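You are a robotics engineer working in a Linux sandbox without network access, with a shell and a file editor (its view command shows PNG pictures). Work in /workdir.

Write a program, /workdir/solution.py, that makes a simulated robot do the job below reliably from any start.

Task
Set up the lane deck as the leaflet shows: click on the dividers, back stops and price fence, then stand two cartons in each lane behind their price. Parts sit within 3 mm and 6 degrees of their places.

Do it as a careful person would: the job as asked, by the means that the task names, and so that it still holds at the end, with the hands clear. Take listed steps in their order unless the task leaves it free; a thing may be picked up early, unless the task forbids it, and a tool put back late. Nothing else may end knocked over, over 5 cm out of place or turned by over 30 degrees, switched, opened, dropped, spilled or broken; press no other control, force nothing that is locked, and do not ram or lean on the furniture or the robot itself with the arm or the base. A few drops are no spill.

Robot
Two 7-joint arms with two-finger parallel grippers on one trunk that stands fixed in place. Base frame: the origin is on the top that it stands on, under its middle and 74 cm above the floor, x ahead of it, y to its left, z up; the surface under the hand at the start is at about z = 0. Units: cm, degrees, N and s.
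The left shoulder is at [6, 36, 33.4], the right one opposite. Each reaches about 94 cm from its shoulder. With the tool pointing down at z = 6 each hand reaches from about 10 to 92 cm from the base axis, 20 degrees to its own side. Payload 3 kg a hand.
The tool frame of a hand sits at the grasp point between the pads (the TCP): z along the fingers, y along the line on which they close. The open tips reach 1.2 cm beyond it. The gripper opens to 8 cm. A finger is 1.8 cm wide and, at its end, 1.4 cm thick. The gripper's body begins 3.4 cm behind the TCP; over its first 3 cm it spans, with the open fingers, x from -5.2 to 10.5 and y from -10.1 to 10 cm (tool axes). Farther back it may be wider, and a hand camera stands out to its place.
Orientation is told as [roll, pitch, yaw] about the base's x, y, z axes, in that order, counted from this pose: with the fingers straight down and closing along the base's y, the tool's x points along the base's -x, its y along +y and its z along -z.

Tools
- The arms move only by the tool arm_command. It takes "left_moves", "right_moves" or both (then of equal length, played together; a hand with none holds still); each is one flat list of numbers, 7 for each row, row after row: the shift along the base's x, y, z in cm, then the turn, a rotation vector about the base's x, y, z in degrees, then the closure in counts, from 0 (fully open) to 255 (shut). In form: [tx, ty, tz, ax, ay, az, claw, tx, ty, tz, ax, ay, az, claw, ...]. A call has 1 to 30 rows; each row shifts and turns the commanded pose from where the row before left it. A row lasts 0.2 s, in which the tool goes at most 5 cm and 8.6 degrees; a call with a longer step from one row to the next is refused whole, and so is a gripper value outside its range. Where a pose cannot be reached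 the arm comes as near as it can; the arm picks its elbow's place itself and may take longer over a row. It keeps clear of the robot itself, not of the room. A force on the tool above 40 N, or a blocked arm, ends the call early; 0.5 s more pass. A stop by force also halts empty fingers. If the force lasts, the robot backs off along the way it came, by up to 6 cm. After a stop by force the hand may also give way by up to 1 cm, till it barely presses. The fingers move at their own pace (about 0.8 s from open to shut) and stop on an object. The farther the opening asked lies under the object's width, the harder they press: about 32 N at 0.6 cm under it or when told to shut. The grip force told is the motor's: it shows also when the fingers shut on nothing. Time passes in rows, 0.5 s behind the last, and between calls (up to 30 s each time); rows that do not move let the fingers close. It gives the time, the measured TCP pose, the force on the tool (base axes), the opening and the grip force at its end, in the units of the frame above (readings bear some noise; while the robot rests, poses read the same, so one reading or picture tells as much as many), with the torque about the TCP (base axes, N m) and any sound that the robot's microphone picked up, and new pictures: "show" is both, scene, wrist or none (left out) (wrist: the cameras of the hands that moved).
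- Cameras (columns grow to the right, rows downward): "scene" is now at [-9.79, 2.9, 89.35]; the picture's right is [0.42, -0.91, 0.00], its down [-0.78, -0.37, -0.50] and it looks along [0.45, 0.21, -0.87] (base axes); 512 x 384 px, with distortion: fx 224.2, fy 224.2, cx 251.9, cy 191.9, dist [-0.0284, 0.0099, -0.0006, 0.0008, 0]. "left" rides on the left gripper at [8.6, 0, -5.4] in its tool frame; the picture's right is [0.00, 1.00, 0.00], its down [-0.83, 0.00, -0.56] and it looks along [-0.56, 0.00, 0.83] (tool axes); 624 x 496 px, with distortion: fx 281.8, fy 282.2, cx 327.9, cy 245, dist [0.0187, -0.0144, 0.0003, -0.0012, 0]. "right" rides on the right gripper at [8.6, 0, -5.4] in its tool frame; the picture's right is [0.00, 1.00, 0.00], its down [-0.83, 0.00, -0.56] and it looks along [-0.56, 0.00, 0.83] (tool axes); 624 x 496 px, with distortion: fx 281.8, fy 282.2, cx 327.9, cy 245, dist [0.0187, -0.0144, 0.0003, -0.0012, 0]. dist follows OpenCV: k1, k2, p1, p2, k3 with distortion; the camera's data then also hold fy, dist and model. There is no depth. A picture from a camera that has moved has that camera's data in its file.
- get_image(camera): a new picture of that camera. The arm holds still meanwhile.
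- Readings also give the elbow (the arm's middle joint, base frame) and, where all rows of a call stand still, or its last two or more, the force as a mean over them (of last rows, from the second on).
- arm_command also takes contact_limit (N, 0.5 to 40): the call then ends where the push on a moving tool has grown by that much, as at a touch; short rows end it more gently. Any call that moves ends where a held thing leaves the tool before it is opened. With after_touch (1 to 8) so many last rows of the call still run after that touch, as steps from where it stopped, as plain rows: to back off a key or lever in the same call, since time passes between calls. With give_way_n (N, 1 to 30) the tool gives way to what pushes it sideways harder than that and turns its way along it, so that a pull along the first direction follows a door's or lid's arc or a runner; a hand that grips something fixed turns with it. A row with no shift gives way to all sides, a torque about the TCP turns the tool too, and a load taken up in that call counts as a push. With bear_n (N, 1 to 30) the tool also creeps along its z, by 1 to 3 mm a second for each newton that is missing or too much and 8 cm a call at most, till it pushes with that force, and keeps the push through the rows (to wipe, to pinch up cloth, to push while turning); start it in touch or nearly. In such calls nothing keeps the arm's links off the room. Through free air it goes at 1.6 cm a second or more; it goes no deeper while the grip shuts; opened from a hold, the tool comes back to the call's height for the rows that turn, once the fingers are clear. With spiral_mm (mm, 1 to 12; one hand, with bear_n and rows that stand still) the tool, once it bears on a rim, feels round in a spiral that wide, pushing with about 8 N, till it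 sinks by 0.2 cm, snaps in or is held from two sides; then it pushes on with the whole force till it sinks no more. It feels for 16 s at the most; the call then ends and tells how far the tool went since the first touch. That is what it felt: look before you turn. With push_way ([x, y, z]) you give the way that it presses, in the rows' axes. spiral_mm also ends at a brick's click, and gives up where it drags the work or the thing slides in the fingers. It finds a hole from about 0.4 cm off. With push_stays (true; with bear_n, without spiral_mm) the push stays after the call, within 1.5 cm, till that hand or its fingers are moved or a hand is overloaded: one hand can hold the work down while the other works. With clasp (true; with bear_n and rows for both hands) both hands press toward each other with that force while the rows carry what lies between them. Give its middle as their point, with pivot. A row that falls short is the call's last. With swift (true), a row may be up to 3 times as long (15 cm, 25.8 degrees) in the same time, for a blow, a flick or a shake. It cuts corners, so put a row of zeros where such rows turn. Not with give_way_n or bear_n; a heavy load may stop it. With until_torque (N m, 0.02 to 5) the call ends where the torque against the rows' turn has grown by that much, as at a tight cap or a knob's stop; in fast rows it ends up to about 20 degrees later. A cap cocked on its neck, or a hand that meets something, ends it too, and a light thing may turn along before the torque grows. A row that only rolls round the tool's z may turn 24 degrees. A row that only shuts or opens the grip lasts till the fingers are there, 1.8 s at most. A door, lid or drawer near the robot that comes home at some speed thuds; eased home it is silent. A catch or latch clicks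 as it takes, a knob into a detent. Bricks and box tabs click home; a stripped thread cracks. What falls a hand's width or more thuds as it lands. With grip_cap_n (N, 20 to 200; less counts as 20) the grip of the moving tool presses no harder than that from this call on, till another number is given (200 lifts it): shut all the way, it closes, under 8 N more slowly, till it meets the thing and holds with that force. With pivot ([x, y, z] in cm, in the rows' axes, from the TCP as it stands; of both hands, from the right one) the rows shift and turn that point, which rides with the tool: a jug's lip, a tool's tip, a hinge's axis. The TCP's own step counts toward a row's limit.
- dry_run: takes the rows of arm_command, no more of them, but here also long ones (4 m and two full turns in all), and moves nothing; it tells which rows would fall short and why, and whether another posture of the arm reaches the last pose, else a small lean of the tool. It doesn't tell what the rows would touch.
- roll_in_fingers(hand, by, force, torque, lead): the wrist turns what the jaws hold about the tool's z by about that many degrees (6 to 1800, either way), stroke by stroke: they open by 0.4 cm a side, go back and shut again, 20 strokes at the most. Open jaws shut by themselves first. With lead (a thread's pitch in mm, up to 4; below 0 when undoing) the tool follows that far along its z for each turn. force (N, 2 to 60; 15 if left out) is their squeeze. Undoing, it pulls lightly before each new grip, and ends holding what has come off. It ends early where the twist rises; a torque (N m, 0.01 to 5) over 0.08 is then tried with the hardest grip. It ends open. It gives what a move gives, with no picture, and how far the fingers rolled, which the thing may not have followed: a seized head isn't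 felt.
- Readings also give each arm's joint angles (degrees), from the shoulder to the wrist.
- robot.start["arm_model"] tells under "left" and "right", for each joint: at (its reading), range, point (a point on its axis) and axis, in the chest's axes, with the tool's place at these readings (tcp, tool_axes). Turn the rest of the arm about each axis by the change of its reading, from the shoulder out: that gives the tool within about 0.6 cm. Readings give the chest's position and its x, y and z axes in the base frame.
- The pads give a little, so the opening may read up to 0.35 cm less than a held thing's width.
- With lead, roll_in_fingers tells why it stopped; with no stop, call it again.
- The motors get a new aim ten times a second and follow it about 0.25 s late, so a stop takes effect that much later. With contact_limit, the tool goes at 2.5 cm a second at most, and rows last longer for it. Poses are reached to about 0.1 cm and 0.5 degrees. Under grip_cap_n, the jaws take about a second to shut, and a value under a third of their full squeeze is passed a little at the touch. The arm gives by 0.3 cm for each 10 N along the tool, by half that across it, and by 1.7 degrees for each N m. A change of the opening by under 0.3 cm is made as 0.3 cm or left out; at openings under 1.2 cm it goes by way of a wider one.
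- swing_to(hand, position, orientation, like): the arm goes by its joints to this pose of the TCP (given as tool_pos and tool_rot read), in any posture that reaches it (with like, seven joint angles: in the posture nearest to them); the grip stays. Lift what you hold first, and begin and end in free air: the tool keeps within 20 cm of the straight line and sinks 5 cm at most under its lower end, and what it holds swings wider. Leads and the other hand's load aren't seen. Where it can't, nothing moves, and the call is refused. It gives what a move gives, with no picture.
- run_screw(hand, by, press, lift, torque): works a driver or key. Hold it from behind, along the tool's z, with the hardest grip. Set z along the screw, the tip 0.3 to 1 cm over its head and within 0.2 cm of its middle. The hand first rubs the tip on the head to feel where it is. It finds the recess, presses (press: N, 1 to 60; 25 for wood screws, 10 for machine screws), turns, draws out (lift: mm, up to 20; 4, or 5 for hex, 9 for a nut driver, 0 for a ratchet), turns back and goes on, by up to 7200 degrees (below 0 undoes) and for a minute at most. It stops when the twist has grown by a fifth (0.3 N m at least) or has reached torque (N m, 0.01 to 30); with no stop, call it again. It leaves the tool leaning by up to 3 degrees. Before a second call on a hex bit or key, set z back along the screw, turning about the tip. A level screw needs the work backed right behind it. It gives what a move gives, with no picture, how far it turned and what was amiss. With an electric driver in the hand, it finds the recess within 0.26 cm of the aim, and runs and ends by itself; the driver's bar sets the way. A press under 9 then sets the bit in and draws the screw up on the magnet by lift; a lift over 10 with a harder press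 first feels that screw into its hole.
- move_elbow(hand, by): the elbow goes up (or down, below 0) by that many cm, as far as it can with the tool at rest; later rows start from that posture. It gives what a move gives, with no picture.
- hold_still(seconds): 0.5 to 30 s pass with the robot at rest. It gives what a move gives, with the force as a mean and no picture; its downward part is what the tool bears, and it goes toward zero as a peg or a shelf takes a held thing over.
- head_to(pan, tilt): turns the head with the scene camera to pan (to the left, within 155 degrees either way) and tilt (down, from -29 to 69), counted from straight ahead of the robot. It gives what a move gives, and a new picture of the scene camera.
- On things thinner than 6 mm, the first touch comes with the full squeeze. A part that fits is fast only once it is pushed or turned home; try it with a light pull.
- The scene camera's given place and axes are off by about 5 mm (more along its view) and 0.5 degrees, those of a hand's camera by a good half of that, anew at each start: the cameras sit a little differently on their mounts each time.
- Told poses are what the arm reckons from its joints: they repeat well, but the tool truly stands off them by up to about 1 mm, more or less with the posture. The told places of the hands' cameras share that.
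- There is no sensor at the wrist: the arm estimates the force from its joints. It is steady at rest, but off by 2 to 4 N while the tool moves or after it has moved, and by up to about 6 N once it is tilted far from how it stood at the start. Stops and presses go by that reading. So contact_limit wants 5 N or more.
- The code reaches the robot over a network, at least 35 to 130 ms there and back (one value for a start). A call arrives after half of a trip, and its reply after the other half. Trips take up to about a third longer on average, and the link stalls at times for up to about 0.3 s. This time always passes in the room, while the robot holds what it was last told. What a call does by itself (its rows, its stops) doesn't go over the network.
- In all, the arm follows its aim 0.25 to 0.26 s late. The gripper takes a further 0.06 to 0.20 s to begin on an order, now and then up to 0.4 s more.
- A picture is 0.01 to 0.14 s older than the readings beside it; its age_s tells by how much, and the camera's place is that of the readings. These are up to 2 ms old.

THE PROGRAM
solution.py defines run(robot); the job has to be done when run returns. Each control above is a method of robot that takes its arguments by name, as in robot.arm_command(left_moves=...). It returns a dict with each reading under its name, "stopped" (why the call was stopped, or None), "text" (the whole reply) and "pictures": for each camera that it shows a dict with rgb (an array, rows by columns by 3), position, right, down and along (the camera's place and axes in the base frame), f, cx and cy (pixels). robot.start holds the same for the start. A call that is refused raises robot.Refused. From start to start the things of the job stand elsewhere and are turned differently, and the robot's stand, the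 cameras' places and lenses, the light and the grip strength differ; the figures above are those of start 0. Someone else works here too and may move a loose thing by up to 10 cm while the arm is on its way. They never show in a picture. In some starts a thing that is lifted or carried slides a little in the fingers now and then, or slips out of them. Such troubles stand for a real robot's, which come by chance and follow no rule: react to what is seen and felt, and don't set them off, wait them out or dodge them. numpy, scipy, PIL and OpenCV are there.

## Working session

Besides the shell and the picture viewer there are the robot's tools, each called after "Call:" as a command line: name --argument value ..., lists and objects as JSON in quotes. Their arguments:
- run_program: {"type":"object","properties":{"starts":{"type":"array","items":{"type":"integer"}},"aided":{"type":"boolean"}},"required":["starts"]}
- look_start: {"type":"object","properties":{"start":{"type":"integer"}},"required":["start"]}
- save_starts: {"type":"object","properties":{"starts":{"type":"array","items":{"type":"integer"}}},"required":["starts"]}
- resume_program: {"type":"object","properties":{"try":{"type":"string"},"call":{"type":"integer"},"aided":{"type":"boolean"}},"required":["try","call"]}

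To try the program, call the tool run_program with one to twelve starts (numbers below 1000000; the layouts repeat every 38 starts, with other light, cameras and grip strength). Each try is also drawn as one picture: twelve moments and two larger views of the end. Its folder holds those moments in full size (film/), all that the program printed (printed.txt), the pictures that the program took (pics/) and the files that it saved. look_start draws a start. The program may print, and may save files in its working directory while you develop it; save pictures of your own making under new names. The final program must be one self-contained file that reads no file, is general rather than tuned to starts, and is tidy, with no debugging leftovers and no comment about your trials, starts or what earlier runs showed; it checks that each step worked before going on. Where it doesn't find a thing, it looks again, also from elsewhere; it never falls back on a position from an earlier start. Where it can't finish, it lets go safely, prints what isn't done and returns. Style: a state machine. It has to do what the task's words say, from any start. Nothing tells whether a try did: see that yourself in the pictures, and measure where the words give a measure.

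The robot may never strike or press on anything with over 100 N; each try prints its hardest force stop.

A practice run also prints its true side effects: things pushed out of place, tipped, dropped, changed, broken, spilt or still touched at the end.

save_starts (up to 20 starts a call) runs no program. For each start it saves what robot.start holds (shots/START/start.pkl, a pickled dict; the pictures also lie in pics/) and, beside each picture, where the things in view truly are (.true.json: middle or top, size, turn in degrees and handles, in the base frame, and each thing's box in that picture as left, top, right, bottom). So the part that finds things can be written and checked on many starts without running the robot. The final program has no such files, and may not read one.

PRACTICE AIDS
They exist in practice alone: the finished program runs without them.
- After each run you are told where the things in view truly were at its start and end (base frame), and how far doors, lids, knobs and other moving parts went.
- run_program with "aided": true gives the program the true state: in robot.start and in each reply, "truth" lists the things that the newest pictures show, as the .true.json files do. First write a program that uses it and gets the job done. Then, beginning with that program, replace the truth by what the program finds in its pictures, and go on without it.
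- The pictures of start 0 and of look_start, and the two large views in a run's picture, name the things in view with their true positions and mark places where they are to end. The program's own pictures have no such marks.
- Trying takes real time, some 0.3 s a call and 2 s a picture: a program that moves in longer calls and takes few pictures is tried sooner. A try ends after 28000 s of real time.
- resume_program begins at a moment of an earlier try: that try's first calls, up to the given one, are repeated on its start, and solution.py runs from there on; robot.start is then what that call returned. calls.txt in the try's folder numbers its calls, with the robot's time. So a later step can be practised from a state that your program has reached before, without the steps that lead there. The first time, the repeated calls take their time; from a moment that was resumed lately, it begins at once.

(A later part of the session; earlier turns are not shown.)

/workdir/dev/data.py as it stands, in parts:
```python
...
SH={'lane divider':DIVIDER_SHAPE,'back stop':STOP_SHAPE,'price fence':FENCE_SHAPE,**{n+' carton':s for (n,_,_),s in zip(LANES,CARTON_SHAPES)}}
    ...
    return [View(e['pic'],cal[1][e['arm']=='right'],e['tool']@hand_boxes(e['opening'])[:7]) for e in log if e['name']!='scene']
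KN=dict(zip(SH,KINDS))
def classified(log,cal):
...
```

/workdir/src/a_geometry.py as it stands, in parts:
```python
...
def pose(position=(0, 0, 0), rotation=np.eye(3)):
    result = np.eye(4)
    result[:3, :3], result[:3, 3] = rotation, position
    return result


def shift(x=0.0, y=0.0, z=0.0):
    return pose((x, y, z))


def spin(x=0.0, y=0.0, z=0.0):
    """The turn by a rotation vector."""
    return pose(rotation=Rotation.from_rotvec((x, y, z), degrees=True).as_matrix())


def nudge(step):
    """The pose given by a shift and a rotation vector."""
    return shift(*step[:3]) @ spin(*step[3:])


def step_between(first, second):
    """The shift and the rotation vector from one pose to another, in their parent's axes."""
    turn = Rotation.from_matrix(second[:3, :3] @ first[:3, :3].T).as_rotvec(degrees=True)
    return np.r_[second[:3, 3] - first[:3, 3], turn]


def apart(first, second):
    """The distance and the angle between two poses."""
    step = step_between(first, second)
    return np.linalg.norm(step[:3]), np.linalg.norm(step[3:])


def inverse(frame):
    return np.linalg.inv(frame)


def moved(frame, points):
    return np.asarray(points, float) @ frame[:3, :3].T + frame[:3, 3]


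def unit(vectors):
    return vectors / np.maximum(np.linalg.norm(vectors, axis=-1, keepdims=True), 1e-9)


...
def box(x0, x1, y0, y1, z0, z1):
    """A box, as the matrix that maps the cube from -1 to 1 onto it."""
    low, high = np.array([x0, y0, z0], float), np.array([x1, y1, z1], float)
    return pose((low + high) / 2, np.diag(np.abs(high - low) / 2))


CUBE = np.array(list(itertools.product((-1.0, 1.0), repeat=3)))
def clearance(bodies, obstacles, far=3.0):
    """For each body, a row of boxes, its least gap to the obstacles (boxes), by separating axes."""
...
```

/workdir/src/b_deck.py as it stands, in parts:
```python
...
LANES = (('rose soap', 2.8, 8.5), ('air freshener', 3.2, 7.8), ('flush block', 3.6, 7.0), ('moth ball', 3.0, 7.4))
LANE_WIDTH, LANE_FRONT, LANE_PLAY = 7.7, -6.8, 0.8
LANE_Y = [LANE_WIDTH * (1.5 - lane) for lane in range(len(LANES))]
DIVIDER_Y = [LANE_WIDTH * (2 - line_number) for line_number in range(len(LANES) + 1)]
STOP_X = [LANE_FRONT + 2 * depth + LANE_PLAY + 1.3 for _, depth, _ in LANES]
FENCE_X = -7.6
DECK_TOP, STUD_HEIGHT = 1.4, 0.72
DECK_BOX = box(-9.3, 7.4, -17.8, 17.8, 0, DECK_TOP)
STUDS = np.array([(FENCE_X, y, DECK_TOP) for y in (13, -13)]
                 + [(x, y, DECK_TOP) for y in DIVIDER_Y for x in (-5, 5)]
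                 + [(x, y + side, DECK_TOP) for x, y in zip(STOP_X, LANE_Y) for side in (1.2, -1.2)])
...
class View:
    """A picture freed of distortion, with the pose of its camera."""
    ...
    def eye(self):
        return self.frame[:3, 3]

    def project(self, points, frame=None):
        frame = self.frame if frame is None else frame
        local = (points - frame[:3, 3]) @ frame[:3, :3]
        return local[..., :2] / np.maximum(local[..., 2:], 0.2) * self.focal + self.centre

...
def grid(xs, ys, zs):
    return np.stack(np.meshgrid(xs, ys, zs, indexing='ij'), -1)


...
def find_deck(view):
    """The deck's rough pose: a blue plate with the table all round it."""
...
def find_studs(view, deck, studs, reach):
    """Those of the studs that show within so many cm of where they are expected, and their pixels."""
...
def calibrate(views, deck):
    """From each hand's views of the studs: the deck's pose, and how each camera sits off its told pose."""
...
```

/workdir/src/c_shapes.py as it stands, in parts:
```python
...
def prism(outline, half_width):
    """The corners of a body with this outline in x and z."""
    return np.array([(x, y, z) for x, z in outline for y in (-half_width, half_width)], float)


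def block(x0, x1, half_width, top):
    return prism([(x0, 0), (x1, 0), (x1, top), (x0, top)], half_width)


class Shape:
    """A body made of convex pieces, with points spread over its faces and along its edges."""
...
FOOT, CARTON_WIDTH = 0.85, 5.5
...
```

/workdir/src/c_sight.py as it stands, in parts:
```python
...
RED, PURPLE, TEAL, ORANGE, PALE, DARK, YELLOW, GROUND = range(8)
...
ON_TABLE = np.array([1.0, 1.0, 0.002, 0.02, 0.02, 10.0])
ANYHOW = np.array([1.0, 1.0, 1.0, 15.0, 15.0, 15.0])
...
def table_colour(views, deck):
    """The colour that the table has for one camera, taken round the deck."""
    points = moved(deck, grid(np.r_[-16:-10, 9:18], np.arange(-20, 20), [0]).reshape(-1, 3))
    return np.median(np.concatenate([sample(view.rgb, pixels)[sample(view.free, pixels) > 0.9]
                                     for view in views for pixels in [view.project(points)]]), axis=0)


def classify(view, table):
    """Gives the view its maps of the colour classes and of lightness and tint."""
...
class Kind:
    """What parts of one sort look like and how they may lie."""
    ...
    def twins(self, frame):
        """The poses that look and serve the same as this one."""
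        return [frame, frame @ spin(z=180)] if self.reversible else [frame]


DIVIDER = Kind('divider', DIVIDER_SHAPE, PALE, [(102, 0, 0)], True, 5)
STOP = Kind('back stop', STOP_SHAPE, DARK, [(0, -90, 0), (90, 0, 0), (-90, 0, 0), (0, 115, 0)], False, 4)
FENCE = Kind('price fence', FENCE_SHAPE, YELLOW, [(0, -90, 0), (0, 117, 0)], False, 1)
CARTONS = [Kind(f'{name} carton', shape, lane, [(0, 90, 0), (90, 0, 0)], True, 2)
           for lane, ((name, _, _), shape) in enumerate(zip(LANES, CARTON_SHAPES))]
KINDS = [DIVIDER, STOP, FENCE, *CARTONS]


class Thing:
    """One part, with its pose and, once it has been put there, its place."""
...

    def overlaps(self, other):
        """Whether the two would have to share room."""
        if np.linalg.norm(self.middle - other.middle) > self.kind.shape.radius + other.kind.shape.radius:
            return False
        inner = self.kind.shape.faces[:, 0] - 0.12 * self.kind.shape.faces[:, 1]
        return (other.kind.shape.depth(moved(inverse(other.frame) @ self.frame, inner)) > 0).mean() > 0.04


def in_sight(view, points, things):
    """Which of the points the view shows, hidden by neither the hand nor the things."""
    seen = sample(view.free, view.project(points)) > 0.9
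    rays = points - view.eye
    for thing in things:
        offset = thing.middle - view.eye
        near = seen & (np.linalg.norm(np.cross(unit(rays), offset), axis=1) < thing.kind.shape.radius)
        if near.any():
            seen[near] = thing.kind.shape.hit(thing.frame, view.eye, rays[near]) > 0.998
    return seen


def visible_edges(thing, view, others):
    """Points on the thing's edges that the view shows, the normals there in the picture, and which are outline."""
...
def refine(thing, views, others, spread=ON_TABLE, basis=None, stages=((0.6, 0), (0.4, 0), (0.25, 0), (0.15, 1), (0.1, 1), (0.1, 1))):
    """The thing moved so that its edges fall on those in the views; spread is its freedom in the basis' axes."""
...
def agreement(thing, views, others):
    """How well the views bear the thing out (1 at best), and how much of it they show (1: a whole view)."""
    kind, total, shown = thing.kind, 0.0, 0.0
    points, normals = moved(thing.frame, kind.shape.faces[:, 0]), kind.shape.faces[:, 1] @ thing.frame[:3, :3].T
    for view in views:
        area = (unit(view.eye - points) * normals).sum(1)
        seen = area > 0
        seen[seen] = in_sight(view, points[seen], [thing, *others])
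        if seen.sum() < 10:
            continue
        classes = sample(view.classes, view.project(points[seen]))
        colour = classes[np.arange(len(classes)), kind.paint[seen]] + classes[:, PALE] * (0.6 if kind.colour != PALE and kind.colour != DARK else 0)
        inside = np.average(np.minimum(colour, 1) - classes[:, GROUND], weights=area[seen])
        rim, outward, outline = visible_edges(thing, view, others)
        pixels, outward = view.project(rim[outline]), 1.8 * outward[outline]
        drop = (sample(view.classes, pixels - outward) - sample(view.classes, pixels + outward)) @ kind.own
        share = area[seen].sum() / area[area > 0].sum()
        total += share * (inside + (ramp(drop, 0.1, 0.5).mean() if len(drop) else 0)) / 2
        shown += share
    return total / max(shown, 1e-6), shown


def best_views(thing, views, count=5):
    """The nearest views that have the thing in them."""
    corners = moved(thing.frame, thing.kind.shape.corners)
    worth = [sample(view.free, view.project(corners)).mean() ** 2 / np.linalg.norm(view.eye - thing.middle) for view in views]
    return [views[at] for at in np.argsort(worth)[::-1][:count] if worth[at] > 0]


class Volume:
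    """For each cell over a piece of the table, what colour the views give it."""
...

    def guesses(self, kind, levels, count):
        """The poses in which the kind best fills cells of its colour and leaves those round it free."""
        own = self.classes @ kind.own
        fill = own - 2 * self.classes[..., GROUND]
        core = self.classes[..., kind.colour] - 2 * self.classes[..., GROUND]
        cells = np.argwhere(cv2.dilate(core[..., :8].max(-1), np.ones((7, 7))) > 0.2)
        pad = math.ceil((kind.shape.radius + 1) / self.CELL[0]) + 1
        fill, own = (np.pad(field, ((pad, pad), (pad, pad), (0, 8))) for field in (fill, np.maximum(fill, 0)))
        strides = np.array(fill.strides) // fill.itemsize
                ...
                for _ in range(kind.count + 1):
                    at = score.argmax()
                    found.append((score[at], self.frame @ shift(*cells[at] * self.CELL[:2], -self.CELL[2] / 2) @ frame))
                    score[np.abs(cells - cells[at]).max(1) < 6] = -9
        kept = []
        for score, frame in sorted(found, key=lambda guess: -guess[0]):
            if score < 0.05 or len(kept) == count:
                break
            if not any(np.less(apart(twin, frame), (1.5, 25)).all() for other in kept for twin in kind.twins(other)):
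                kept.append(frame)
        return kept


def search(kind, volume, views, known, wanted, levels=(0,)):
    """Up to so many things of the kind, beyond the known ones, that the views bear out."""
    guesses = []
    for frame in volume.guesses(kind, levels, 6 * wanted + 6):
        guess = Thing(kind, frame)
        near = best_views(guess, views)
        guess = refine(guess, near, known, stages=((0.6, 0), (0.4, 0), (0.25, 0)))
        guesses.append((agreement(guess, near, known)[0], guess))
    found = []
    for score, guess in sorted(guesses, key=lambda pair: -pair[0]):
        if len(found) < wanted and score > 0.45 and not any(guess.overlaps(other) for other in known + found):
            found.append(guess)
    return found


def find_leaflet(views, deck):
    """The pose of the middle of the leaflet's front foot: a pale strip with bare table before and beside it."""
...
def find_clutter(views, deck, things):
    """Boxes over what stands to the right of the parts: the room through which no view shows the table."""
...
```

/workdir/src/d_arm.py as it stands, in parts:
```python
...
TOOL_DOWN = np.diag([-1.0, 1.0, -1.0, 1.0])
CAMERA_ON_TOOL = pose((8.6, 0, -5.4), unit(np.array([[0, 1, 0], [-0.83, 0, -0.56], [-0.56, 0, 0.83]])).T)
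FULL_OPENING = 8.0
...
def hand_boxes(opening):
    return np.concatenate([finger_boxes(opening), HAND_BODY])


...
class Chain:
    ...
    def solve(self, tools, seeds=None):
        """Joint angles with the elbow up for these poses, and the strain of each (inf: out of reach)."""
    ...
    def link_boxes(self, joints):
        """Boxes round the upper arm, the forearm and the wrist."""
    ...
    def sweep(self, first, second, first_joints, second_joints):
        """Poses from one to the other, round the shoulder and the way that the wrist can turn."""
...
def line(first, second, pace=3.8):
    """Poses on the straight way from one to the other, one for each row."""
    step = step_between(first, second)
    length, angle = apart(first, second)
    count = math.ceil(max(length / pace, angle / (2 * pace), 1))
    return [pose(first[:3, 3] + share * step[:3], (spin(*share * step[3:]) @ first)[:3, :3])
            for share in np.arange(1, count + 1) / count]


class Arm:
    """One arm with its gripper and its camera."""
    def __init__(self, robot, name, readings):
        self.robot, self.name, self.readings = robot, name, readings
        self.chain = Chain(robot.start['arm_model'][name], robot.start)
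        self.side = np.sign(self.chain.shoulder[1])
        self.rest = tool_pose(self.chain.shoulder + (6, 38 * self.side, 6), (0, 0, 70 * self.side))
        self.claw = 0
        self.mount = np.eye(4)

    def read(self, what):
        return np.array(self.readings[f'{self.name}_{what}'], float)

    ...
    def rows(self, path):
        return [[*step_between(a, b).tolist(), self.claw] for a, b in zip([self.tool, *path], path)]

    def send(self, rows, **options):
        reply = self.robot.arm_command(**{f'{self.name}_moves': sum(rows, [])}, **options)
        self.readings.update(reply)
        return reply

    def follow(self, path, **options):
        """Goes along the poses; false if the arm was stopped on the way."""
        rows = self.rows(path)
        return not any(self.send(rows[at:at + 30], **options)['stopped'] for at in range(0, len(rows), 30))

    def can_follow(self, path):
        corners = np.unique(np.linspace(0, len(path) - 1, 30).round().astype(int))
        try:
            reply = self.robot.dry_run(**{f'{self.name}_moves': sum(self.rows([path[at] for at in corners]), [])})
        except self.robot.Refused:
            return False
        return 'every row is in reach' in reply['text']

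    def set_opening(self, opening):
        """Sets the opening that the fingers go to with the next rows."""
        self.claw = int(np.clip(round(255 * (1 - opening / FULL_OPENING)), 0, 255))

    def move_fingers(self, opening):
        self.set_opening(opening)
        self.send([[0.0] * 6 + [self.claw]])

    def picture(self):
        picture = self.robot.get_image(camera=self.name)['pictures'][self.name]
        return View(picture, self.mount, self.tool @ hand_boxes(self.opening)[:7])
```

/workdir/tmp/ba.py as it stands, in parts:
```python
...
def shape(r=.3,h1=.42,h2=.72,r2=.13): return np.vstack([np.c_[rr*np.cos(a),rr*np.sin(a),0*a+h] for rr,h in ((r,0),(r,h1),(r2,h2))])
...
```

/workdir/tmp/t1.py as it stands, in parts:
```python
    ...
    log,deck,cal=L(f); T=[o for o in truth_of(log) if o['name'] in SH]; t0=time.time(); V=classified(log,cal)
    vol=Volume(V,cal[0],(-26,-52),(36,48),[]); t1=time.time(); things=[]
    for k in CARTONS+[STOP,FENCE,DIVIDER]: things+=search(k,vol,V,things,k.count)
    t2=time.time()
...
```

```bash
cd /workdir; python3 - <<'EOF'
s=open('src/c_sight.py').read()
s=s.replace('''KINDS = [DIVIDER, STOP, FENCE, *CARTONS]
''','''KINDS = [*CARTONS, STOP, FENCE, DIVIDER]
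LEAFLET = Kind('leaflet', Shape(prism([(0, 0), (19.3, 0), (9.65, 26.5)], 21)), PALE, [], False, 1)
LEAFLET.shape.boxes = np.array([spin(y=20) @ box(-0.6, 9, -21.6, 21.6, -3, 28.8), box(9, 20, -21.6, 21.6, 0, 27)])
ARM_FOOT = Kind("arm's foot", Shape(block(-16, 8.3, 9, 14)), PALE, [], False, 2)
HEAD_POLE = Kind("head's pole", Shape(block(-6, 6, 6, 2), block(-3.5, 3.5, 3.5, 85)), DARK, [], False, 1)
''')
s=s.replace('''        rim, outward, outline = visible_edges(thing, view, others)
        pixels, outward = view.project(rim[outline]), 1.8 * outward[outline]
''','''        rim, outward, outline = visible_edges(thing, view, others)
        outline[outline] = in_sight(view, view.eye + 2 * (rim[outline] - view.eye), alike)
        pixels, outward = view.project(rim[outline]), 1.8 * outward[outline]
''')
s=s.replace('''    kind, total, shown = thing.kind, 0.0, 0.0
''','''    kind, total, shown = thing.kind, 0.0, 0.0
    alike = [other for other in others if other.kind.colour == kind.colour]
''')
s=s.replace('''    for frame in volume.guesses(kind, levels, 6 * wanted + 6):
        guess = Thing(kind, frame)
''','''    for guess in volume.guesses(kind, levels, 5 * wanted + 7, known):
''')
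s=s.replace("def guesses(self, kind, levels, count):","def guesses(self, kind, levels, count, known):")
s=s.replace('''            if not any(np.less(apart(twin, frame), (1.5, 25)).all() for other in kept for twin in kind.twins(other)):
                kept.append(frame)
''','''            guess = Thing(kind, frame)
            if not any(guess.is_at(other.frame, 1.5, 25) for other in kept) and not guess.overlaps(known, 0.2):
                kept.append(guess)
''')
s=s.replace("not any(guess.overlaps(other) for other in known + found)","not guess.overlaps(known + found)")
i=s.index("    def overlaps(self, other):"); k=s.index("def in_sight(")
s=s[:i]+'''    def is_at(self, frame, distance, angle):
        return any(np.less(apart(twin, frame), (distance, angle)).all() for twin in self.kind.twins(self.frame))

    def overlaps(self, others, share=0.04):
        """Whether more than this share of the thing would lie inside one of the others."""
        inner = moved(self.frame, self.kind.shape.faces[:, 0] - 0.12 * self.kind.shape.faces[:, 1])
        return any((other.kind.shape.depth(moved(inverse(other.frame), inner)) > 0).mean() > share for other in others
                   if np.linalg.norm(self.middle - other.middle) < self.kind.shape.radius + other.kind.shape.radius)


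'''+s[k:]
open('src/c_sight.py','w').write(s)
s=open('dev/data.py').read()
s=s.replace("KN=dict(zip(SH,KINDS))","KN=dict(zip(SH,[DIVIDER,STOP,FENCE,*CARTONS]))\ndef fixtures(V,deck): return [Thing(LEAFLET,find_leaflet(V,deck)),Thing(ARM_FOOT,shift(6,36)),Thing(ARM_FOOT,shift(6,-36)),Thing(HEAD_POLE,shift())]")
open('dev/data.py','w').write(s)
s=open('tmp/t1.py').read()
s=s.replace("vol=Volume(V,cal[0],(-26,-52),(36,48),[])","F=fixtures(V,cal[0]); vol=Volume(V,cal[0],(-26,-52),(36,48),F)").replace("search(k,vol,V,things,k.count)","search(k,vol,V,things+F,k.count)")
open('tmp/t1.py','w').write(s)
EOF
python3 -m tmp.t1 009 | cut -c1-150
cat > src/e_plan.py <<'EOF'


# ---------------------------------------------------------------------------------------- planning

X, Y, Z = np.eye(3)
TABLE_BOX = box(-60, 140, -130, 130, -5, 0)
WALL_BOX = box(39, 60, -130, 100, 0, 150)
APPROACH = 5.0


class Grip:
    """A way to hold a part: the tool's pose in the part's frame, and the openings that go with it."""

    def __init__(self, tool, width, cost):
        self.tool, self.width, self.cost = tool, width, cost
        self.before, self.after = max(width + 1.3, 2.0), max(width + 0.7, 1.4)
        self.hand_before, self.hand_after = hand_boxes(self.before), hand_boxes(self.after)


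def grips(kind, across, width, points, leans=range(-45, 46, 15), towards=-Z):
    """Grips that close along one axis at points (x, y, z, cost), leaning about that axis."""
    found = []
    for (*point, cost), lean, closing in itertools.product(points, leans, (across, -across)):
        fingers = moved(spin(*lean * across), towards)
        tool = pose(point, np.array([np.cross(closing, fingers), closing, fingers]).T)
        found.append(Grip(tool, width, cost + (lean / 30) ** 2))
    gaps = clearance([grip.tool @ grip.hand_after for grip in found], kind.shape.boxes)
    return [grip for grip, gap in zip(found, gaps) if gap > 0.1]


GRIPS = {
    DIVIDER: grips(DIVIDER, Y, 0.3, [(x, 0, z, abs(x) / 2 + z - 3.1) for x in (0, -2, 2, -4, 4) for z in (3.1, 3.6, 4.1)]),
    STOP: grips(STOP, X, 0.4, [(-1.1, 0, 5.0, 0), (-1.1, 0, 5.5, 0.4)], range(-30, 31, 15))
    + grips(STOP, Y, 4.2, [(-1.1, 0, 5.4, 1.0), (-1.1, 0, 5.8, 1.4)]),
    FENCE: grips(FENCE, X, 0.3, [(-0.65, y, z, z - 2.9) for y in (-1.6, 1.6) for z in (2.9, 3.4)], range(-30, 31, 15))}
for carton, (_, depth, height) in zip(CARTONS, LANES):
    GRIPS[carton] = (grips(carton, Y, CARTON_WIDTH, [(0, 0, height - down, 1.3 - down) for down in (1.3, 0.7, 0.2)])
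                     + grips(carton, X, depth, [(0, 0, height - down, 2.3 - down) for down in (1.3, 0.0)]))


class Place:
    """Where one part belongs."""

    def __init__(self, name, kind, frame):
        self.name, self.kind, self.frame = name, kind, frame


def leaflet_steps(deck):
    """The places, step by step as the leaflet has them; low cartons go first, to leave the fingers room."""
    def place(name, kind, x, y):
        return Place(name, kind, deck @ shift(x, y, DECK_TOP))

    def row(name, ahead):
        return [place(f'{name} {CARTONS[lane].name}', CARTONS[lane],
                      LANE_FRONT + (ahead + 1) * LANE_PLAY / 3 + (ahead + 0.5) * LANES[lane][1], LANE_Y[lane])
                for lane in np.argsort([height for _, _, height in LANES])]

    return [[place(f'divider {at + 1}', DIVIDER, 0, y) for at, y in enumerate(DIVIDER_Y)][::-1],
            [place(f'back stop {at + 1}', STOP, x, y) for at, (x, y) in enumerate(zip(STOP_X, LANE_Y))][::-1],
            [place('price fence', FENCE, FENCE_X, 0)], row('rear', 1), row('front', 0)]


class Move:
    """One part's way, in one hand, to a goal: its place, or a spot on the table."""

    def __init__(self, arm, thing, grip, goal, place=None, cost=0.0):
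        self.arm, self.thing, self.grip, self.goal, self.place, self.cost = arm, thing, grip, goal, place, cost
        self.hold = grip.tool
        self.tries = 0

    @property
    def body(self):
        """The boxes of the hand and its load, in the tool's frame."""
        return np.concatenate([hand_boxes(self.grip.width), inverse(self.hold) @ self.thing.kind.shape.boxes])


def raised(frame, height):
    return shift(z=height) @ frame


class Room:
    """What stands where, and the ways between."""

    def __init__(self, arms, deck):
        self.deck, self.things = deck, []
        self.fixtures = [Thing(HEAD_POLE, shift()), *(Thing(ARM_FOOT, shift(*arm.chain.shoulder[:2])) for arm in arms)]
        self.columns = [shift(*arm.chain.shoulder[:2]) @ box(-7, 7, -7, 7, 0, 22) for arm in arms]
        self.clutter = [deck @ box(-25, 39, -55, 50, 0, 9), deck @ box(22, 39, -35, 35, 0, 27), deck @ box(-30, 39, -130, -55, 0, 20)]

    def others(self, thing=None):
        return [other for other in self.things + self.fixtures if other is not thing]

    def obstacles(self, without=None):
        return np.concatenate([[TABLE_BOX, self.deck @ WALL_BOX, self.deck @ DECK_BOX, *self.clutter, *self.columns],
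                               *(other.boxes for other in self.others(without))])

    @staticmethod
    def reach_costs(arm, tools, hands, obstacles, margin=0.12):
        """What it costs the arm to come down to each of these poses with these hand boxes (inf: it can't)."""
        tools, hands = np.array(tools), np.array(hands)
        costs = np.zeros(len(tools))
        for height in (0, APPROACH):
            left = np.flatnonzero(np.isfinite(costs))
            gaps = clearance(raised(tools[left], height)[:, None] @ hands[left], obstacles, far=1.0)
            costs[left] += np.where(gaps > margin, 2 * (1 - gaps) ** 2, np.inf)
            left = np.flatnonzero(np.isfinite(costs))
            if len(left):
                joints, strain = arm.chain.solve(raised(tools[left], height))
                gaps = clearance(arm.chain.link_boxes(joints)[:, 1:], obstacles, far=0.1)
                costs[left] += np.where(gaps > 0, strain / 2, np.inf)
        return costs

    @staticmethod
    def route(arm, start, goal, body, obstacles, margin, joints=None):
        """The lowest way up, across and down on which the boxes of the body keep the margin, or None."""
        def gaps(path):
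            return clearance(np.array(path)[:, None] @ body, obstacles, far=margin + 0.1)

        least = min(0.3, gaps([start, goal]).min()) - 0.1
        for floor in np.arange(min(start[2, 3], goal[2, 3]), 50, 1.0):
            ends = [raised(end, max(0, floor - end[2, 3])) for end in (start, goal)]
            if gaps(ends).min() < margin:
                continue
            first = arm.chain.solve(ends[:1], None if joints is None else joints[None])[0][0]
            across = arm.chain.sweep(*ends, first, arm.chain.solve(ends[1:])[0][0])
            between = [pose((a[:3, 3] + b[:3, 3]) / 2, b[:3, :3]) for a, b in zip([ends[0], *across], across)]
            if gaps(across + between).min() < margin:
                continue
            path = line(start, ends[0], 2.0) + across + line(ends[1], goal, 2.0)
            angles, strain = arm.chain.solve(path)
            if gaps(path).min() > least and np.isfinite(strain).all() and \
                    clearance(arm.chain.link_boxes(angles)[:, 1:], obstacles, far=0.1).min() > 0:
                return path
        return None

    def hover(self, move):
        """The tool's pose over the goal at which the load is still clear of all round it."""
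        heights = np.arange(1.8, 14, 0.5)
        gaps = clearance([raised(move.goal, height) @ move.thing.kind.shape.boxes for height in heights], self.obstacles(move.thing))
        return raised(move.goal @ move.hold, heights[np.argmax(gaps > 1.0)])

    def moves(self, arms, thing, goals, place=None, goal_costs=0.0):
        """The moves that take the thing to one of the goals, the cheapest first."""
        obstacles, options, found = self.obstacles(thing), GRIPS[thing.kind], []
        for arm in arms:
            take = self.reach_costs(arm, [thing.frame @ grip.tool for grip in options], [grip.hand_before for grip in options], obstacles)
            take += [grip.cost for grip in options]
            chosen = [at for at in np.argsort(take)[:max(12, 300 // len(goals))] if np.isfinite(take[at])]
            if chosen:
                put = self.reach_costs(arm, [goal @ options[at].tool for at in chosen for goal in goals],
                                       [options[at].hand_after for at in chosen for _ in goals], obstacles)
                costs = put.reshape(len(chosen), -1) + take[chosen, None] + goal_costs
                found += [Move(arm, thing, options[chosen[row]], goals[column], place, costs[row, column])
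                          for row, column in np.argwhere(np.isfinite(costs))]
        return sorted(found, key=lambda move: move.cost)

    def spots(self, thing):
        """Poses in which the thing may stand on the free table, and how awkward each is."""
        spots = [(x, y, yaw) for x in (-14, -6, 2, 9, 15) for y in range(-42, 43, 6) for yaw in range(-180, 180, 45)]
        frames = np.array([self.deck @ shift(x, y) @ spin(z=yaw) for x, y, yaw in spots])
        gaps = clearance(frames[:, None] @ thing.kind.shape.boxes, self.obstacles(thing)[1:], far=6)
        costs = (np.linalg.norm(frames[:, :3, 3] - thing.middle, axis=1) / 20 + (6 - gaps) / 2
                 + np.abs(np.array(spots)[:, 2]) / 180 + [abs(y) / 30 for _, y, _ in spots])
        best = [at for at in np.argsort(costs) if gaps[at] > 2][:120]
        return frames[best], costs[best]

    def sights(self, arm, target, distance, pitch, yaw):
        """Poses of the tool from which its camera looks at the target, those nearest the wish first."""
        options = grid(pitch + np.arange(-30, 31, 10), (-20, 0, 20), yaw + np.arange(-45, 46, 15)).reshape(-1, 3)
        tools = Rotation.from_euler('yxz', options, degrees=True).as_matrix()
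        tools = np.array([pose(rotation=rotation) for rotation in tools]) @ TOOL_DOWN
        cameras = tools @ CAMERA_ON_TOOL
        tools[:, :3, 3] = target - distance * cameras[:, :3, :3] @ unit(np.array([0, -0.16, 1])) - cameras[:, :3, 3]
        costs = self.reach_costs(arm, tools, [hand_boxes(FULL_OPENING)] * len(tools), self.obstacles())
        costs += (((options - (pitch, 0, yaw)) / (15, 15, 25)) ** 2).sum(1)
        costs[clearance(tools[:, None] @ hand_boxes(FULL_OPENING), self.obstacles()) < 2.5] = np.inf
        return [tools[at] for at in np.argsort(costs)[:5] if np.isfinite(costs[at])]
EOF
cat > src/f_job.py <<'EOF'


# ---------------------------------------------------------------------------------------- the job

IN_HAND = np.array([0.6, 0.03, 0.6, 0.3, 8.0, 0.3])
WHOLE_TABLE = (-26, -52), (36, 48)


class Job:
    """The state machine: each state is a method that returns the next state, or None at the end."""

    def __init__(self, robot):
        self.robot, self.readings = robot, dict(robot.start)
        self.arms = [Arm(robot, name, self.readings) for name in ('left', 'right')]
        self.room = self.move = None
        self.steps, self.views = [], []
        self.inspected = 0
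        self.setbacks = 0

    def run(self):
        state = self.clear_view
        while state and self.setbacks < 40:
            state = state()
        self.finish()

    # ---- helpers

    def other(self, arm):
        return self.arms[arm is self.arms[0]]

    def open_places(self, step):
        return [place for place in step if not any(thing.place is place for thing in self.room.things)]

    def travel(self, arm, goal, opening=FULL_OPENING):
        """Takes the empty hand to the goal, with the other arm out of the way."""
        if goal is not arm.rest:
            self.park(self.other(arm))
        body = hand_boxes(max(opening, arm.opening))
        start = arm.tool
        path = next(filter(None, (self.room.route(arm, start, goal, body, self.room.obstacles(), margin, arm.joints)
                                  for margin in (2.9, 1.0))), None)
        if path is None or not arm.can_follow(path):
            return False
        arm.set_opening(opening)
        return arm.follow(path)

    def park(self, arm):
        if apart(arm.tool, arm.rest)[0] > 5 and self.travel(arm, arm.rest):
            arm.straighten()

    def look(self, arm, x, y, distance, pitch=20, yaw=0):
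        """A view of a spot given in the deck's frame, or None."""
        for tool in self.room.sights(arm, moved(self.room.deck, (x, y, 1)), distance, pitch, yaw):
            if self.travel(arm, tool):
                return arm.picture()
        return None

    def nearer_arm(self, x, y):
        spot = moved(self.room.deck, (x, y, 0))
        return min(self.arms, key=lambda arm: np.linalg.norm(spot - arm.chain.shoulder) - 25 * (apart(arm.tool, arm.rest)[0] > 5))

    def update(self, views, low, high):
        """Brings the things up to date with the views, and looks between low and high for those missing."""
        room = self.room
        for thing in list(room.things):
            near, others = best_views(thing, views), room.others(thing)
            if agreement(thing, near, others)[1] < 0.7:
                continue
            seen = refine(thing, near, others, ANYHOW / 3 if thing.place else ON_TABLE)
            score = agreement(seen, near, others)[0]
            if score < 0.45:
                print(f'a {thing.kind.name} is no longer where it was')
                room.things.remove(thing)
            elif thing.place and seen.is_at(thing.place.frame, 0.25, 4):
                continue
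            else:
                thing.frame, thing.place = seen.frame, None
        if self.missing():
            volume = Volume(views, room.deck, low, high, room.others())
            for kind, count in self.missing().items():
                for thing in search(kind, volume, views, room.others(), count):
                    room.things.append(refine(thing, best_views(thing, views), room.others()))

    def missing(self):
        counts = {kind: kind.count - sum(thing.kind is kind for thing in self.room.things) for kind in KINDS}
        return {kind: count for kind, count in counts.items() if count}

    def setback(self, text, state):
        print(text)
        self.setbacks += 1
        return state

    # ---- states: finding things

    def clear_view(self):
        for arm in self.arms:
            high = raised(arm.tool, max(0, 40 - arm.tool[2, 3]))
            arm.follow(line(arm.tool, high) + arm.chain.sweep(high, arm.rest, arm.joints, arm.chain.solve([arm.rest])[0][0]))
            arm.straighten()
        return self.locate_deck

    def locate_deck(self):
        pan, tilt = self.robot.start['head pan, tilt']
        for turn, dip in ((0, 0), (15, -8), (-15, -8), (35, 0), (-35, 0)):
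            deck = find_deck(View(self.robot.head_to(pan=pan + turn, tilt=tilt + dip)['pictures']['scene']))
            if deck is not None:
                self.room = Room(self.arms, deck)
                return self.calibrate_cameras
        return self.setback('the deck was not found', None)

    def calibrate_cameras(self):
        """Looks at the studs from several sides with each hand, and on the way at that hand's side of the table."""
        studs, self.views = [], []
        for arm in self.arms[::-1]:
            arm.mount, arm.table = np.eye(4), None
            close = [self.look(arm, -1, y, distance + 3 * self.setbacks, pitch, yaw)
                     for y, distance, pitch, yaw in ((0, 34, 25, 0), (6, 27, 15, -60), (-6, 27, 15, 60), (0, 25, 5, 0))]
            studs.insert(0, list(filter(None, close)))
            self.views.insert(0, studs[0] + self.survey(arm))
        result = calibrate(studs, self.room.deck)
        if result is None:
            return self.setback('the studs were not made out', self.locate_deck if self.setbacks < 2 else None)
        self.room.deck, mounts = result
        self.steps = leaflet_steps(self.room.deck)
        for arm, mount, views in zip(self.arms, mounts, self.views):
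            for view in views:
                view.frame = view.told @ mount
            arm.mount, arm.table = mount, table_colour(views, self.room.deck)
            for view in views:
                classify(view, arm.table)
        self.views = sum(self.views, [])
        return self.take_stock

    def survey(self, arm):
        spots = [(10, 0, 10), (14, 18, 10), (14, 40, 15), (-5, 46, 30), (-8, 30, 35), (-5, 16, 30)]
        return list(filter(None, [self.look(arm, x, y * arm.side, 38, pitch) for x, y, pitch in spots]))

    def take_stock(self):
        room = self.room
        leaflet = find_leaflet(self.views, room.deck)
        room.fixtures.append(Thing(LEAFLET, leaflet) if leaflet is not None else Thing(LEAFLET, room.deck @ shift(20)))
        self.update(self.views, *WHOLE_TABLE)
        room.clutter = find_clutter(self.views, room.deck, room.others())
        return self.search_table if self.missing() else self.choose

    def search_near(self):
        """Looks round the spot at which a part was lost."""
        x, y, _ = moved(inverse(self.room.deck), self.lost_at)
        arm = self.nearer_arm(x, y)
        views = list(filter(None, [self.look(arm, min(x + ahead, 22), y + aside, 30, pitch)
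                                   for ahead, aside, pitch in ((0, 0, 30), (-2, 10, 15), (-2, -10, 15))]))
        self.update(views, np.maximum((x - 20, y - 20), WHOLE_TABLE[0]), np.minimum((x + 20, y + 20), WHOLE_TABLE[1]))
        return self.search_table if self.missing() else self.choose

    def search_table(self):
        self.update([view for arm in self.arms for view in self.survey(arm)], *WHOLE_TABLE)
        for kind, count in self.missing().items():
            self.setback(f'{count} {kind.name} not found', None)
        return self.choose

    def lose(self, text, thing):
        self.lost_at = thing.middle
        self.room.things.remove(thing)
        return self.setback(f'{thing.kind.name}: {text}', self.search_near)

    def inspect(self):
        """Looks at the deck to see that all that was put there sits at its place."""
        arm = self.nearer_arm(0, 0)
        views = list(filter(None, [self.look(arm, -2, y, 30, pitch) for y, pitch in ((9, 25), (0, 5), (-9, 25))]))
        self.update(views, (-25, -32), (22, 32))
        self.inspected = sum(len(step) - len(self.open_places(step)) for step in self.steps)
        return self.search_table if self.missing() else self.choose

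    # ---- states: moving a part

    def choose(self):
        done = 0
        for step in self.steps:
            places = self.open_places(step)
            if len(places) == len(step) and done != self.inspected:
                return self.inspect
            if places:
                self.move = self.plan(places)
                return self.take if self.move else self.setback(f'no way to set the {places[0].name}', None)
            done += len(step)
        return self.inspect if done != self.inspected else None

    def plan(self, places):
        """A move to one of the places or, failing that, to a spot from which one can be reached."""
        room = self.room
        for place in places:
            loose = [thing for thing in room.things if thing.kind is place.kind and not thing.place]
            moves = [move for thing in loose for move in room.moves(self.arms, thing, place.kind.twins(place.frame), place)]
            for move in moves:
                move.cost += np.linalg.norm(move.thing.middle - place.frame[:3, 3]) / 15 + (apart(move.arm.tool, move.arm.rest)[0] < 5)
            move = next(filter(self.feasible, sorted(moves, key=lambda move: move.cost)[:12]), None)
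            if move:
                return move
            for thing in loose:
                spots, costs = room.spots(thing)
                for move in room.moves(self.arms, thing, spots, None, costs)[:200:8]:
                    start, thing.frame = thing.frame, move.goal
                    onward = room.moves(self.arms, thing, place.kind.twins(place.frame), place)
                    thing.frame = start
                    if onward and not thing.is_at(move.goal, 3, 20) and self.feasible(move):
                        return move
        return None

    def feasible(self, move):
        arm, room = move.arm, self.room
        grasp = move.thing.frame @ move.hold
        over = raised(grasp, APPROACH)
        come = room.route(arm, arm.tool, over, move.grip.hand_before, room.obstacles(), 1.0, arm.joints)
        carry = come and room.route(arm, grasp, room.hover(move), move.body, room.obstacles(move.thing), 1.0)
        return bool(carry) and arm.can_follow(come + [grasp] * 3 + carry + [move.goal @ move.hold] * 3)

    def take(self):
        """Looks at the part from just above it, and grips it."""
        move, room = self.move, self.room
        arm, thing, others = move.arm, move.thing, room.others(move.thing)
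        views = []
        if thing.kind is FENCE:
            views = list(filter(None, [self.look(arm, *moved(inverse(room.deck), thing.middle)[:2], 26, 15)]))
        if not self.travel(arm, raised(thing.frame @ move.hold, APPROACH), move.grip.before):
            return self.lose('the hand did not get there', thing)
        views.append(arm.picture())
        seen = refine(thing, views, others)
        if agreement(seen, views[-1:], others)[0] < 0.5 or not seen.is_at(thing.frame, 0.8, 8):
            return self.lose('it is not where it was seen', thing)
        thing.frame = seen.frame
        grasp = thing.frame @ move.hold
        if not arm.follow(line(arm.tool, raised(grasp, 3), 1.0) + line(raised(grasp, 3), grasp, 0.5), contact_limit=8):
            arm.follow(line(arm.tool, raised(grasp, APPROACH)))
            return self.lose('the fingers met something', thing)
        arm.settle(grasp)
        arm.move_fingers(0)
        if abs(arm.opening - move.grip.width + 0.05) > 0.2 + 0.03 * move.grip.width:
            self.let_go(move)
            return self.lose('the grip missed it', thing)
        move.hold = inverse(thing.frame) @ arm.tool
        return self.carry

    def holds(self, move):
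        return abs(move.arm.opening - move.grip.width + 0.05) < 0.2 + 0.03 * move.grip.width

    def let_go(self, move):
        move.arm.move_fingers(move.grip.after)
        move.arm.follow(line(move.arm.tool, raised(move.arm.tool, APPROACH), 1.5))

    def dropped(self):
        move = self.move
        move.thing.frame = move.arm.tool @ inverse(move.hold)
        self.let_go(move)
        return self.lose('it slipped from the fingers', move.thing)

    def carry(self):
        move, room = self.move, self.room
        arm = move.arm
        path = room.route(arm, arm.tool, room.hover(move), move.body, room.obstacles(move.thing), 1.0, arm.joints)
        if path is None:
            move.thing.frame = arm.tool @ inverse(move.hold)
            self.let_go(move)
            return self.lose('no way to carry it', move.thing)
        arrived = arm.follow(path)
        if not self.holds(move) or not arrived:
            return self.dropped
        return self.aim

    def aim(self):
        """Sees how the part sits in the fingers, and where the studs are from here."""
        move, room = self.move, self.room
        arm, others = move.arm, room.others(move.thing)
        view = arm.picture()
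        seen = refine(Thing(move.thing.kind, arm.tool @ inverse(move.hold)), [view], others, IN_HAND, arm.tool)
        move.hold = inverse(seen.frame) @ arm.tool
        move.target = deck_offset(view, room.deck, others + [seen]) @ move.goal @ move.hold
        return self.click if move.place and move.thing.kind not in CARTONS else self.stand

    def click(self):
        move = self.move
        arm = move.arm
        ready = raised(move.target, STUD_HEIGHT + 0.3)
        arm.follow(line(arm.tool, ready, 0.5), contact_limit=8)
        arm.settle(ready)
        heard = arm.press(move.target)
        if heard and arm.tool[2, 3] - move.target[2, 3] < 0.2:
            return self.release
        arm.follow(line(arm.tool, self.room.hover(move), 0.5))
        move.tries += 1
        if not self.holds(move):
            return self.dropped
        return self.setback(f'the {move.place.name} did not click', self.aim if move.tries < 3 else None)

    def stand(self):
        move = self.move
        arm = move.arm
        over = raised(move.target, arm.tool[2, 3] - move.target[2, 3])
        arm.settle(over)
        arm.follow(line(arm.tool, raised(move.target, 1.2), 0.5), contact_limit=7)
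        arm.settle(raised(move.target, 1.2))
        arm.follow(line(arm.tool, raised(move.target, -0.03), 0.3), contact_limit=7)
        if arm.tool[2, 3] - move.target[2, 3] < 0.3:
            return self.release
        arm.follow(line(arm.tool, over, 1.0))
        move.tries += 1
        return self.setback(f'the {move.thing.kind.name} met something', self.aim if move.tries < 3 else None)

    def release(self):
        move = self.move
        move.thing.frame, move.thing.place = move.goal, move.place
        self.let_go(move)
        return self.choose

    def finish(self):
        if self.room:
            for arm in self.arms:
                self.park(arm)
        left = [place.name for step in self.steps for place in self.open_places(step)]
        print('not done: ' + ', '.join(left) if left else 'the lane deck is set up' if self.steps else 'nothing is done')


def run(robot):
    Job(robot).run()
EOF
cat >> src/c_sight.py <<'EOF'


def deck_offset(view, deck, things):
    """The small shift that brings the deck to where this view shows its free studs."""
    clear = np.all([in_sight(view, moved(deck, STUDS + corner), things) for corner in CUBE * (0.6, 0.6, 0.3) + (0, 0, 0.4)], axis=0)
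    studs, pixels = find_studs(view, deck, STUDS[clear], 0.3)
    if len(studs) < 3:
        return np.eye(4)
    points = moved(deck, studs)
    pivot = shift(*points.mean(0))

    def offset(step):
        return pivot @ nudge(step) @ inverse(pivot)

    def errors(step):
        return np.r_[(view.project(moved(offset(step), points)) - pixels).ravel(), step * (4, 4, 4, 8, 8, 6)]

    return offset(least_squares(errors, np.zeros(6), loss='soft_l1', f_scale=0.5).x)
EOF
python3 - <<'EOF'
s=open('/workdir/src/d_arm.py').read()
i=s.index("    def picture(self):")
s=s[:i]+'''    def settle(self, target):
        """Trims away what the arm has fallen short of a pose that it is nearly at."""
        for _ in range(3):
            if np.less(apart(self.tool, target), (0.03, 0.12)).all():
                break
            self.follow(line(self.tool, target, 1.0))

    def press(self, home):
        """Pushes down on the pose, harder and harder; true once a snap is heard."""
        self.send(self.rows(line(self.tool, raised(home, 0.3), 0.2)))
        if self.tool[2, 3] - home[2, 3] > 0.48:
            return False
        for count in (5, 1, 1, 1):
            reply = self.send([[0.0, 0.0, -0.16, 0.0, 0.0, 0.0, self.claw]] * count)
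            if 'snap' in str(reply.get('heard')) or reply['stopped']:
                return not reply['stopped']
        return False

    def straighten(self):
        """Brings the elbow back over the hand."""
        joints = self.chain.solve([self.tool], self.joints[None])[0][0]
        if np.abs(joints - self.joints).max() > 15:
            try:
                self.readings.update(self.robot.swing_to(
                    hand=self.name, position=self.read('tool_pos').tolist(), orientation=self.read('tool_rot').tolist(),
                    like=joints.tolist()))
            except self.robot.Refused:
                print(f'the {self.name} elbow stays where it is')

    def picture(self):
        picture = self.robot.get_image(camera=self.name)['pictures'][self.name]
        view = View(picture, self.mount, self.tool @ hand_boxes(self.opening)[:7])
        if self.table is not None:
            classify(view, self.table)
        return view
'''
s=s.replace("        self.mount = np.eye(4)\n","        self.mount, self.table = np.eye(4), None\n")
s=s.replace("    count = math.ceil(max(length / pace, angle / (2 * pace), 1))\n","    count = math.ceil(max(length / pace, angle / (2 * pace)) - 1e-3)\n")
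s=s.replace("for share in np.arange(1, count + 1) / count]","for share in np.linspace(0, 1, count + 1)[1:]]")
open('/workdir/src/d_arm.py','w').write(s)
EOF
cat > dev/hooks.py <<'EOF'


# ======== development hooks (never part of the final file)
import pickle as _pk, builtins as _b, time as _t, traceback as _tb
np.set_printoptions(suppress=True, linewidth=250, precision=2)
_notes = open('notes.txt', 'w'); _msgs = []; _pics = []
def note(*a): _b.print(*a, file=_notes, flush=True)
def print(*a): note('PRINT', *a); _msgs.append(' '.join(map(str, a)))
class _Spy:
    def __init__(s, r): s._r = r; s.start = r.start; s.Refused = r.Refused; s.n = 0; s.job = None
    def __getattr__(s, name):
        f = getattr(s._r, name)
        def call(**kw):
            s.n += 1
            try: r = f(**kw)
            except s.Refused as e: note('  #%d %s REFUSED %s' % (s.n, name, e)); raise
            if name == 'dry_run':
                if 'every row is in reach' not in r['text']: note('  #%d dry_run %s' % (s.n, r['text'][:400].replace('\n', ' ')))
            elif name in ('get_image', 'head_to'):
                h = kw.get('camera', 'scene'); j = s.job; a = j.arms[h == 'right']; p = dict(r['pictures'][h])
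                p['rgb'] = cv2.imencode('.png', p['rgb'])[1]
                _pics.append(dict(n=s.n, name=s.state if h != 'scene' else 'scene', arm=h, pic=p, tool=a.tool, opening=a.opening, truth=r.get('truth'), mount=a.mount, table=a.table,
                                  deck=j.room and j.room.deck, things=j.room and [(t.kind.name, t.frame.copy(), t.place and t.place.name) for t in j.room.others()],
                                  move=j.move and (j.room.things.index(j.move.thing) if j.move.thing in j.room.things else -1, j.move.hold, j.move.goal, j.move.arm.name)))
                note('  #%d picture %d %s' % (s.n, len(_pics) - 1, h))
            else:
                h = kw.get('hand') or ('left' if 'left_moves' in kw else 'right')
                note('  #%d %s %s rows=%d t=%.1f' % (s.n, name[:5], h, len(kw.get(h + '_moves', [])) // 7, r['time']), r[h + '_tool_pos'], r[h + '_tool_rot'], 'F', r[h + '_ft_force'], 'w', r[h + '_gripper_width'],
                     'q', np.round(r[h + '_joint angles']).astype(int).tolist(), *(['HEARD', r['heard']] if r.get('heard') else []), *(['STOPPED', r['stopped']] if r['stopped'] else []))
            return r
        return call
def _wrap(name):
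    f = getattr(Job, name)
    def g(self):
        self.robot.state = name; t = _t.process_time(); m = self.move; before = m and m.hold
        note('STATE', name); out = f(self); m = self.move
        if name == 'choose' and out == self.take: note('  PLAN', m.arm.name, m.thing.kind.name, m.thing.middle, '->', m.place and m.place.name, m.goal[:3, 3], 'grip', m.grip.tool[:3, 3], m.grip.width, 'z', m.grip.tool[:3, 2], 'cost %.1f' % m.cost, 'cpu %.1f' % (_t.process_time() - t))
        if name == 'aim' and hasattr(m, 'target'): note('  AIM', m.thing.kind.name, 'slide', step_between(inverse(before), inverse(m.hold)), 'deck', step_between(m.goal @ m.hold, m.target))
        return out
    setattr(Job, name, g)
for _n in ('clear_view locate_deck calibrate_cameras take_stock search_near search_table inspect choose take dropped carry aim click stand release hand_over put_aside').split():
    if hasattr(Job, _n): _wrap(_n)
_agreement = agreement
def agreement(thing, views, others):
    r = _agreement(thing, views, others); import sys
    who = sys._getframe(1).f_code.co_name
    if who in ('take', 'aim', 'update', 'see_in_hand'): note('   agree', who, thing.kind.name, thing.middle, '%.2f %.2f' % r, 'at place' if thing.place else '')
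    return r
def run(robot):
    spy = _Spy(robot); job = Job(spy); spy.job = job; spy.state = ''
    try: job.run()
    except Exception: note(_tb.format_exc()); _msgs.append('CRASH ' + _tb.format_exc()[-500:])
    finally:
        _pk.dump(_pics, open('log.pkl', 'wb'))
        _b.print(' | '.join(_msgs)[-700:], 'cpu %.0f' % _t.process_time())
EOF
cat > build.sh <<'EOF'
cd /workdir; cat src/a_geometry.py src/b_deck.py src/c_shapes.py src/c_sight.py src/d_arm.py src/e_plan.py src/f_job.py > solution.py
if [ "$1" != final ]; then cat dev/hooks.py >> solution.py; fi
python3 -m py_compile solution.py && wc -l solution.py
EOF
sh build.sh; cd tmp; python3 -c "
import time;t=time.time();exec(open('../solution.py').read());_b.print(time.time()-t,{k.name:len(g) for k,g in GRIPS.items()})"
```

```text
runs/009_start0/log.pkl 18 t 2.1 6.5 1.0 0.79 0.77 0.88 0.70 0.87 0.78 0.91 0.85 0.95 0.91 0.78 0.76 0.98 0.94 0.91 0.92 0.91 0.85
runs/009_start14/log.pkl 18 t 1.7 5.6 1.0 0.91 0.84 0.85 0.56 0.71 0.64 0.90 0.86 0.93 0.91 0.91 0.84 0.83 0.94 0.89 0.92 0.93 0.89
runs/009_start18/log.pkl 18 t 1.5 6.1 1.0 0.94 0.84 0.89 0.84 0.93 0.77 0.92 0.83 0.93 0.91 0.93 0.90 0.86 0.99 0.98 0.93 0.95 0.87
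runs/009_start19/log.pkl 18 t 1.7 5.8 1.0 0.90 0.83 0.72 0.48 0.86 0.78 0.94 0.84 0.98 0.90 0.93 0.91 0.84 0.92 0.88 0.86 0.81 0.77
runs/009_start24/log.pkl 18 t 1.7 5.8 1.0 0.89 0.89 0.68 0.55 0.91 0.70 0.84 0.79 0.94 0.92 0.90 0.82 0.82 0.97 0.94 0.91 0.91 0.84
runs/009_start25/log.pkl 18 t 1.6 6.3 1.1 0.88 0.73 0.84 0.74 0.68 0.62 0.89 0.84 0.94 0.94 0.90 0.90 0.79 0.98 0.97 0.97 0.96 0.94
   BAD air freshener carton [20.7, -21.6, 3.9] -50.0 0 (array([ 20.56, -21.39,   3.9 ]), array([-0.15,  0.21, -0.  , -0.  ,  0.  ,  0.22]))
runs/009_start8/log.pkl 18 t 1.6 6.9 1.0 0.76 0.75 0.71 0.65 0.86 0.70 0.92 0.81 0.88 0.79 0.87 0.83 0.96 0.95 0.95 0.96 0.93 0.93
runs/009_start9/log.pkl 18 t 1.6 6.3 1.0 0.95 0.93 0.88 0.80 0.69 0.64 0.94 0.85 0.93 0.94 0.93 0.92 0.99 0.89 0.82 0.87 0.74 0.68
rose soap carton 16 [-0.03 -0.01  0.12] [0.09 0.08 0.64] [0.16 0.16 1.16]
air freshener carton 15 [-0.01 -0.03 -0.34] [0.08 0.11 0.46] [0.15 0.21 1.03]
flush block carton 16 [-0.06 -0.    0.23] [0.1  0.07 0.54] [0.19 0.11 1.16]
moth ball carton 16 [-0.02 -0.02  0.12] [0.08 0.11 0.37] [0.17 0.19 1.  ]
lane divider 40 [-0.02 -0.01 -0.07] [0.06 0.11 0.34] [0.14 0.19 0.64]
back stop 27 [-0.   -0.03 -0.12] [0.07 0.08 0.91] [0.13 0.2  1.8 ]
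price fence 3 [-0.07 -0.08 -0.02] [0.06 0.01 0.39] [0.14 0.1  0.49]
1456 solution.py
0.5265178680419922 {'divider': 166, 'back stop': 44, 'price fence': 32, 'rose soap carton': 70, 'air freshener carton': 70, 'flush block carton': 70, 'moth ball carton': 70}
```

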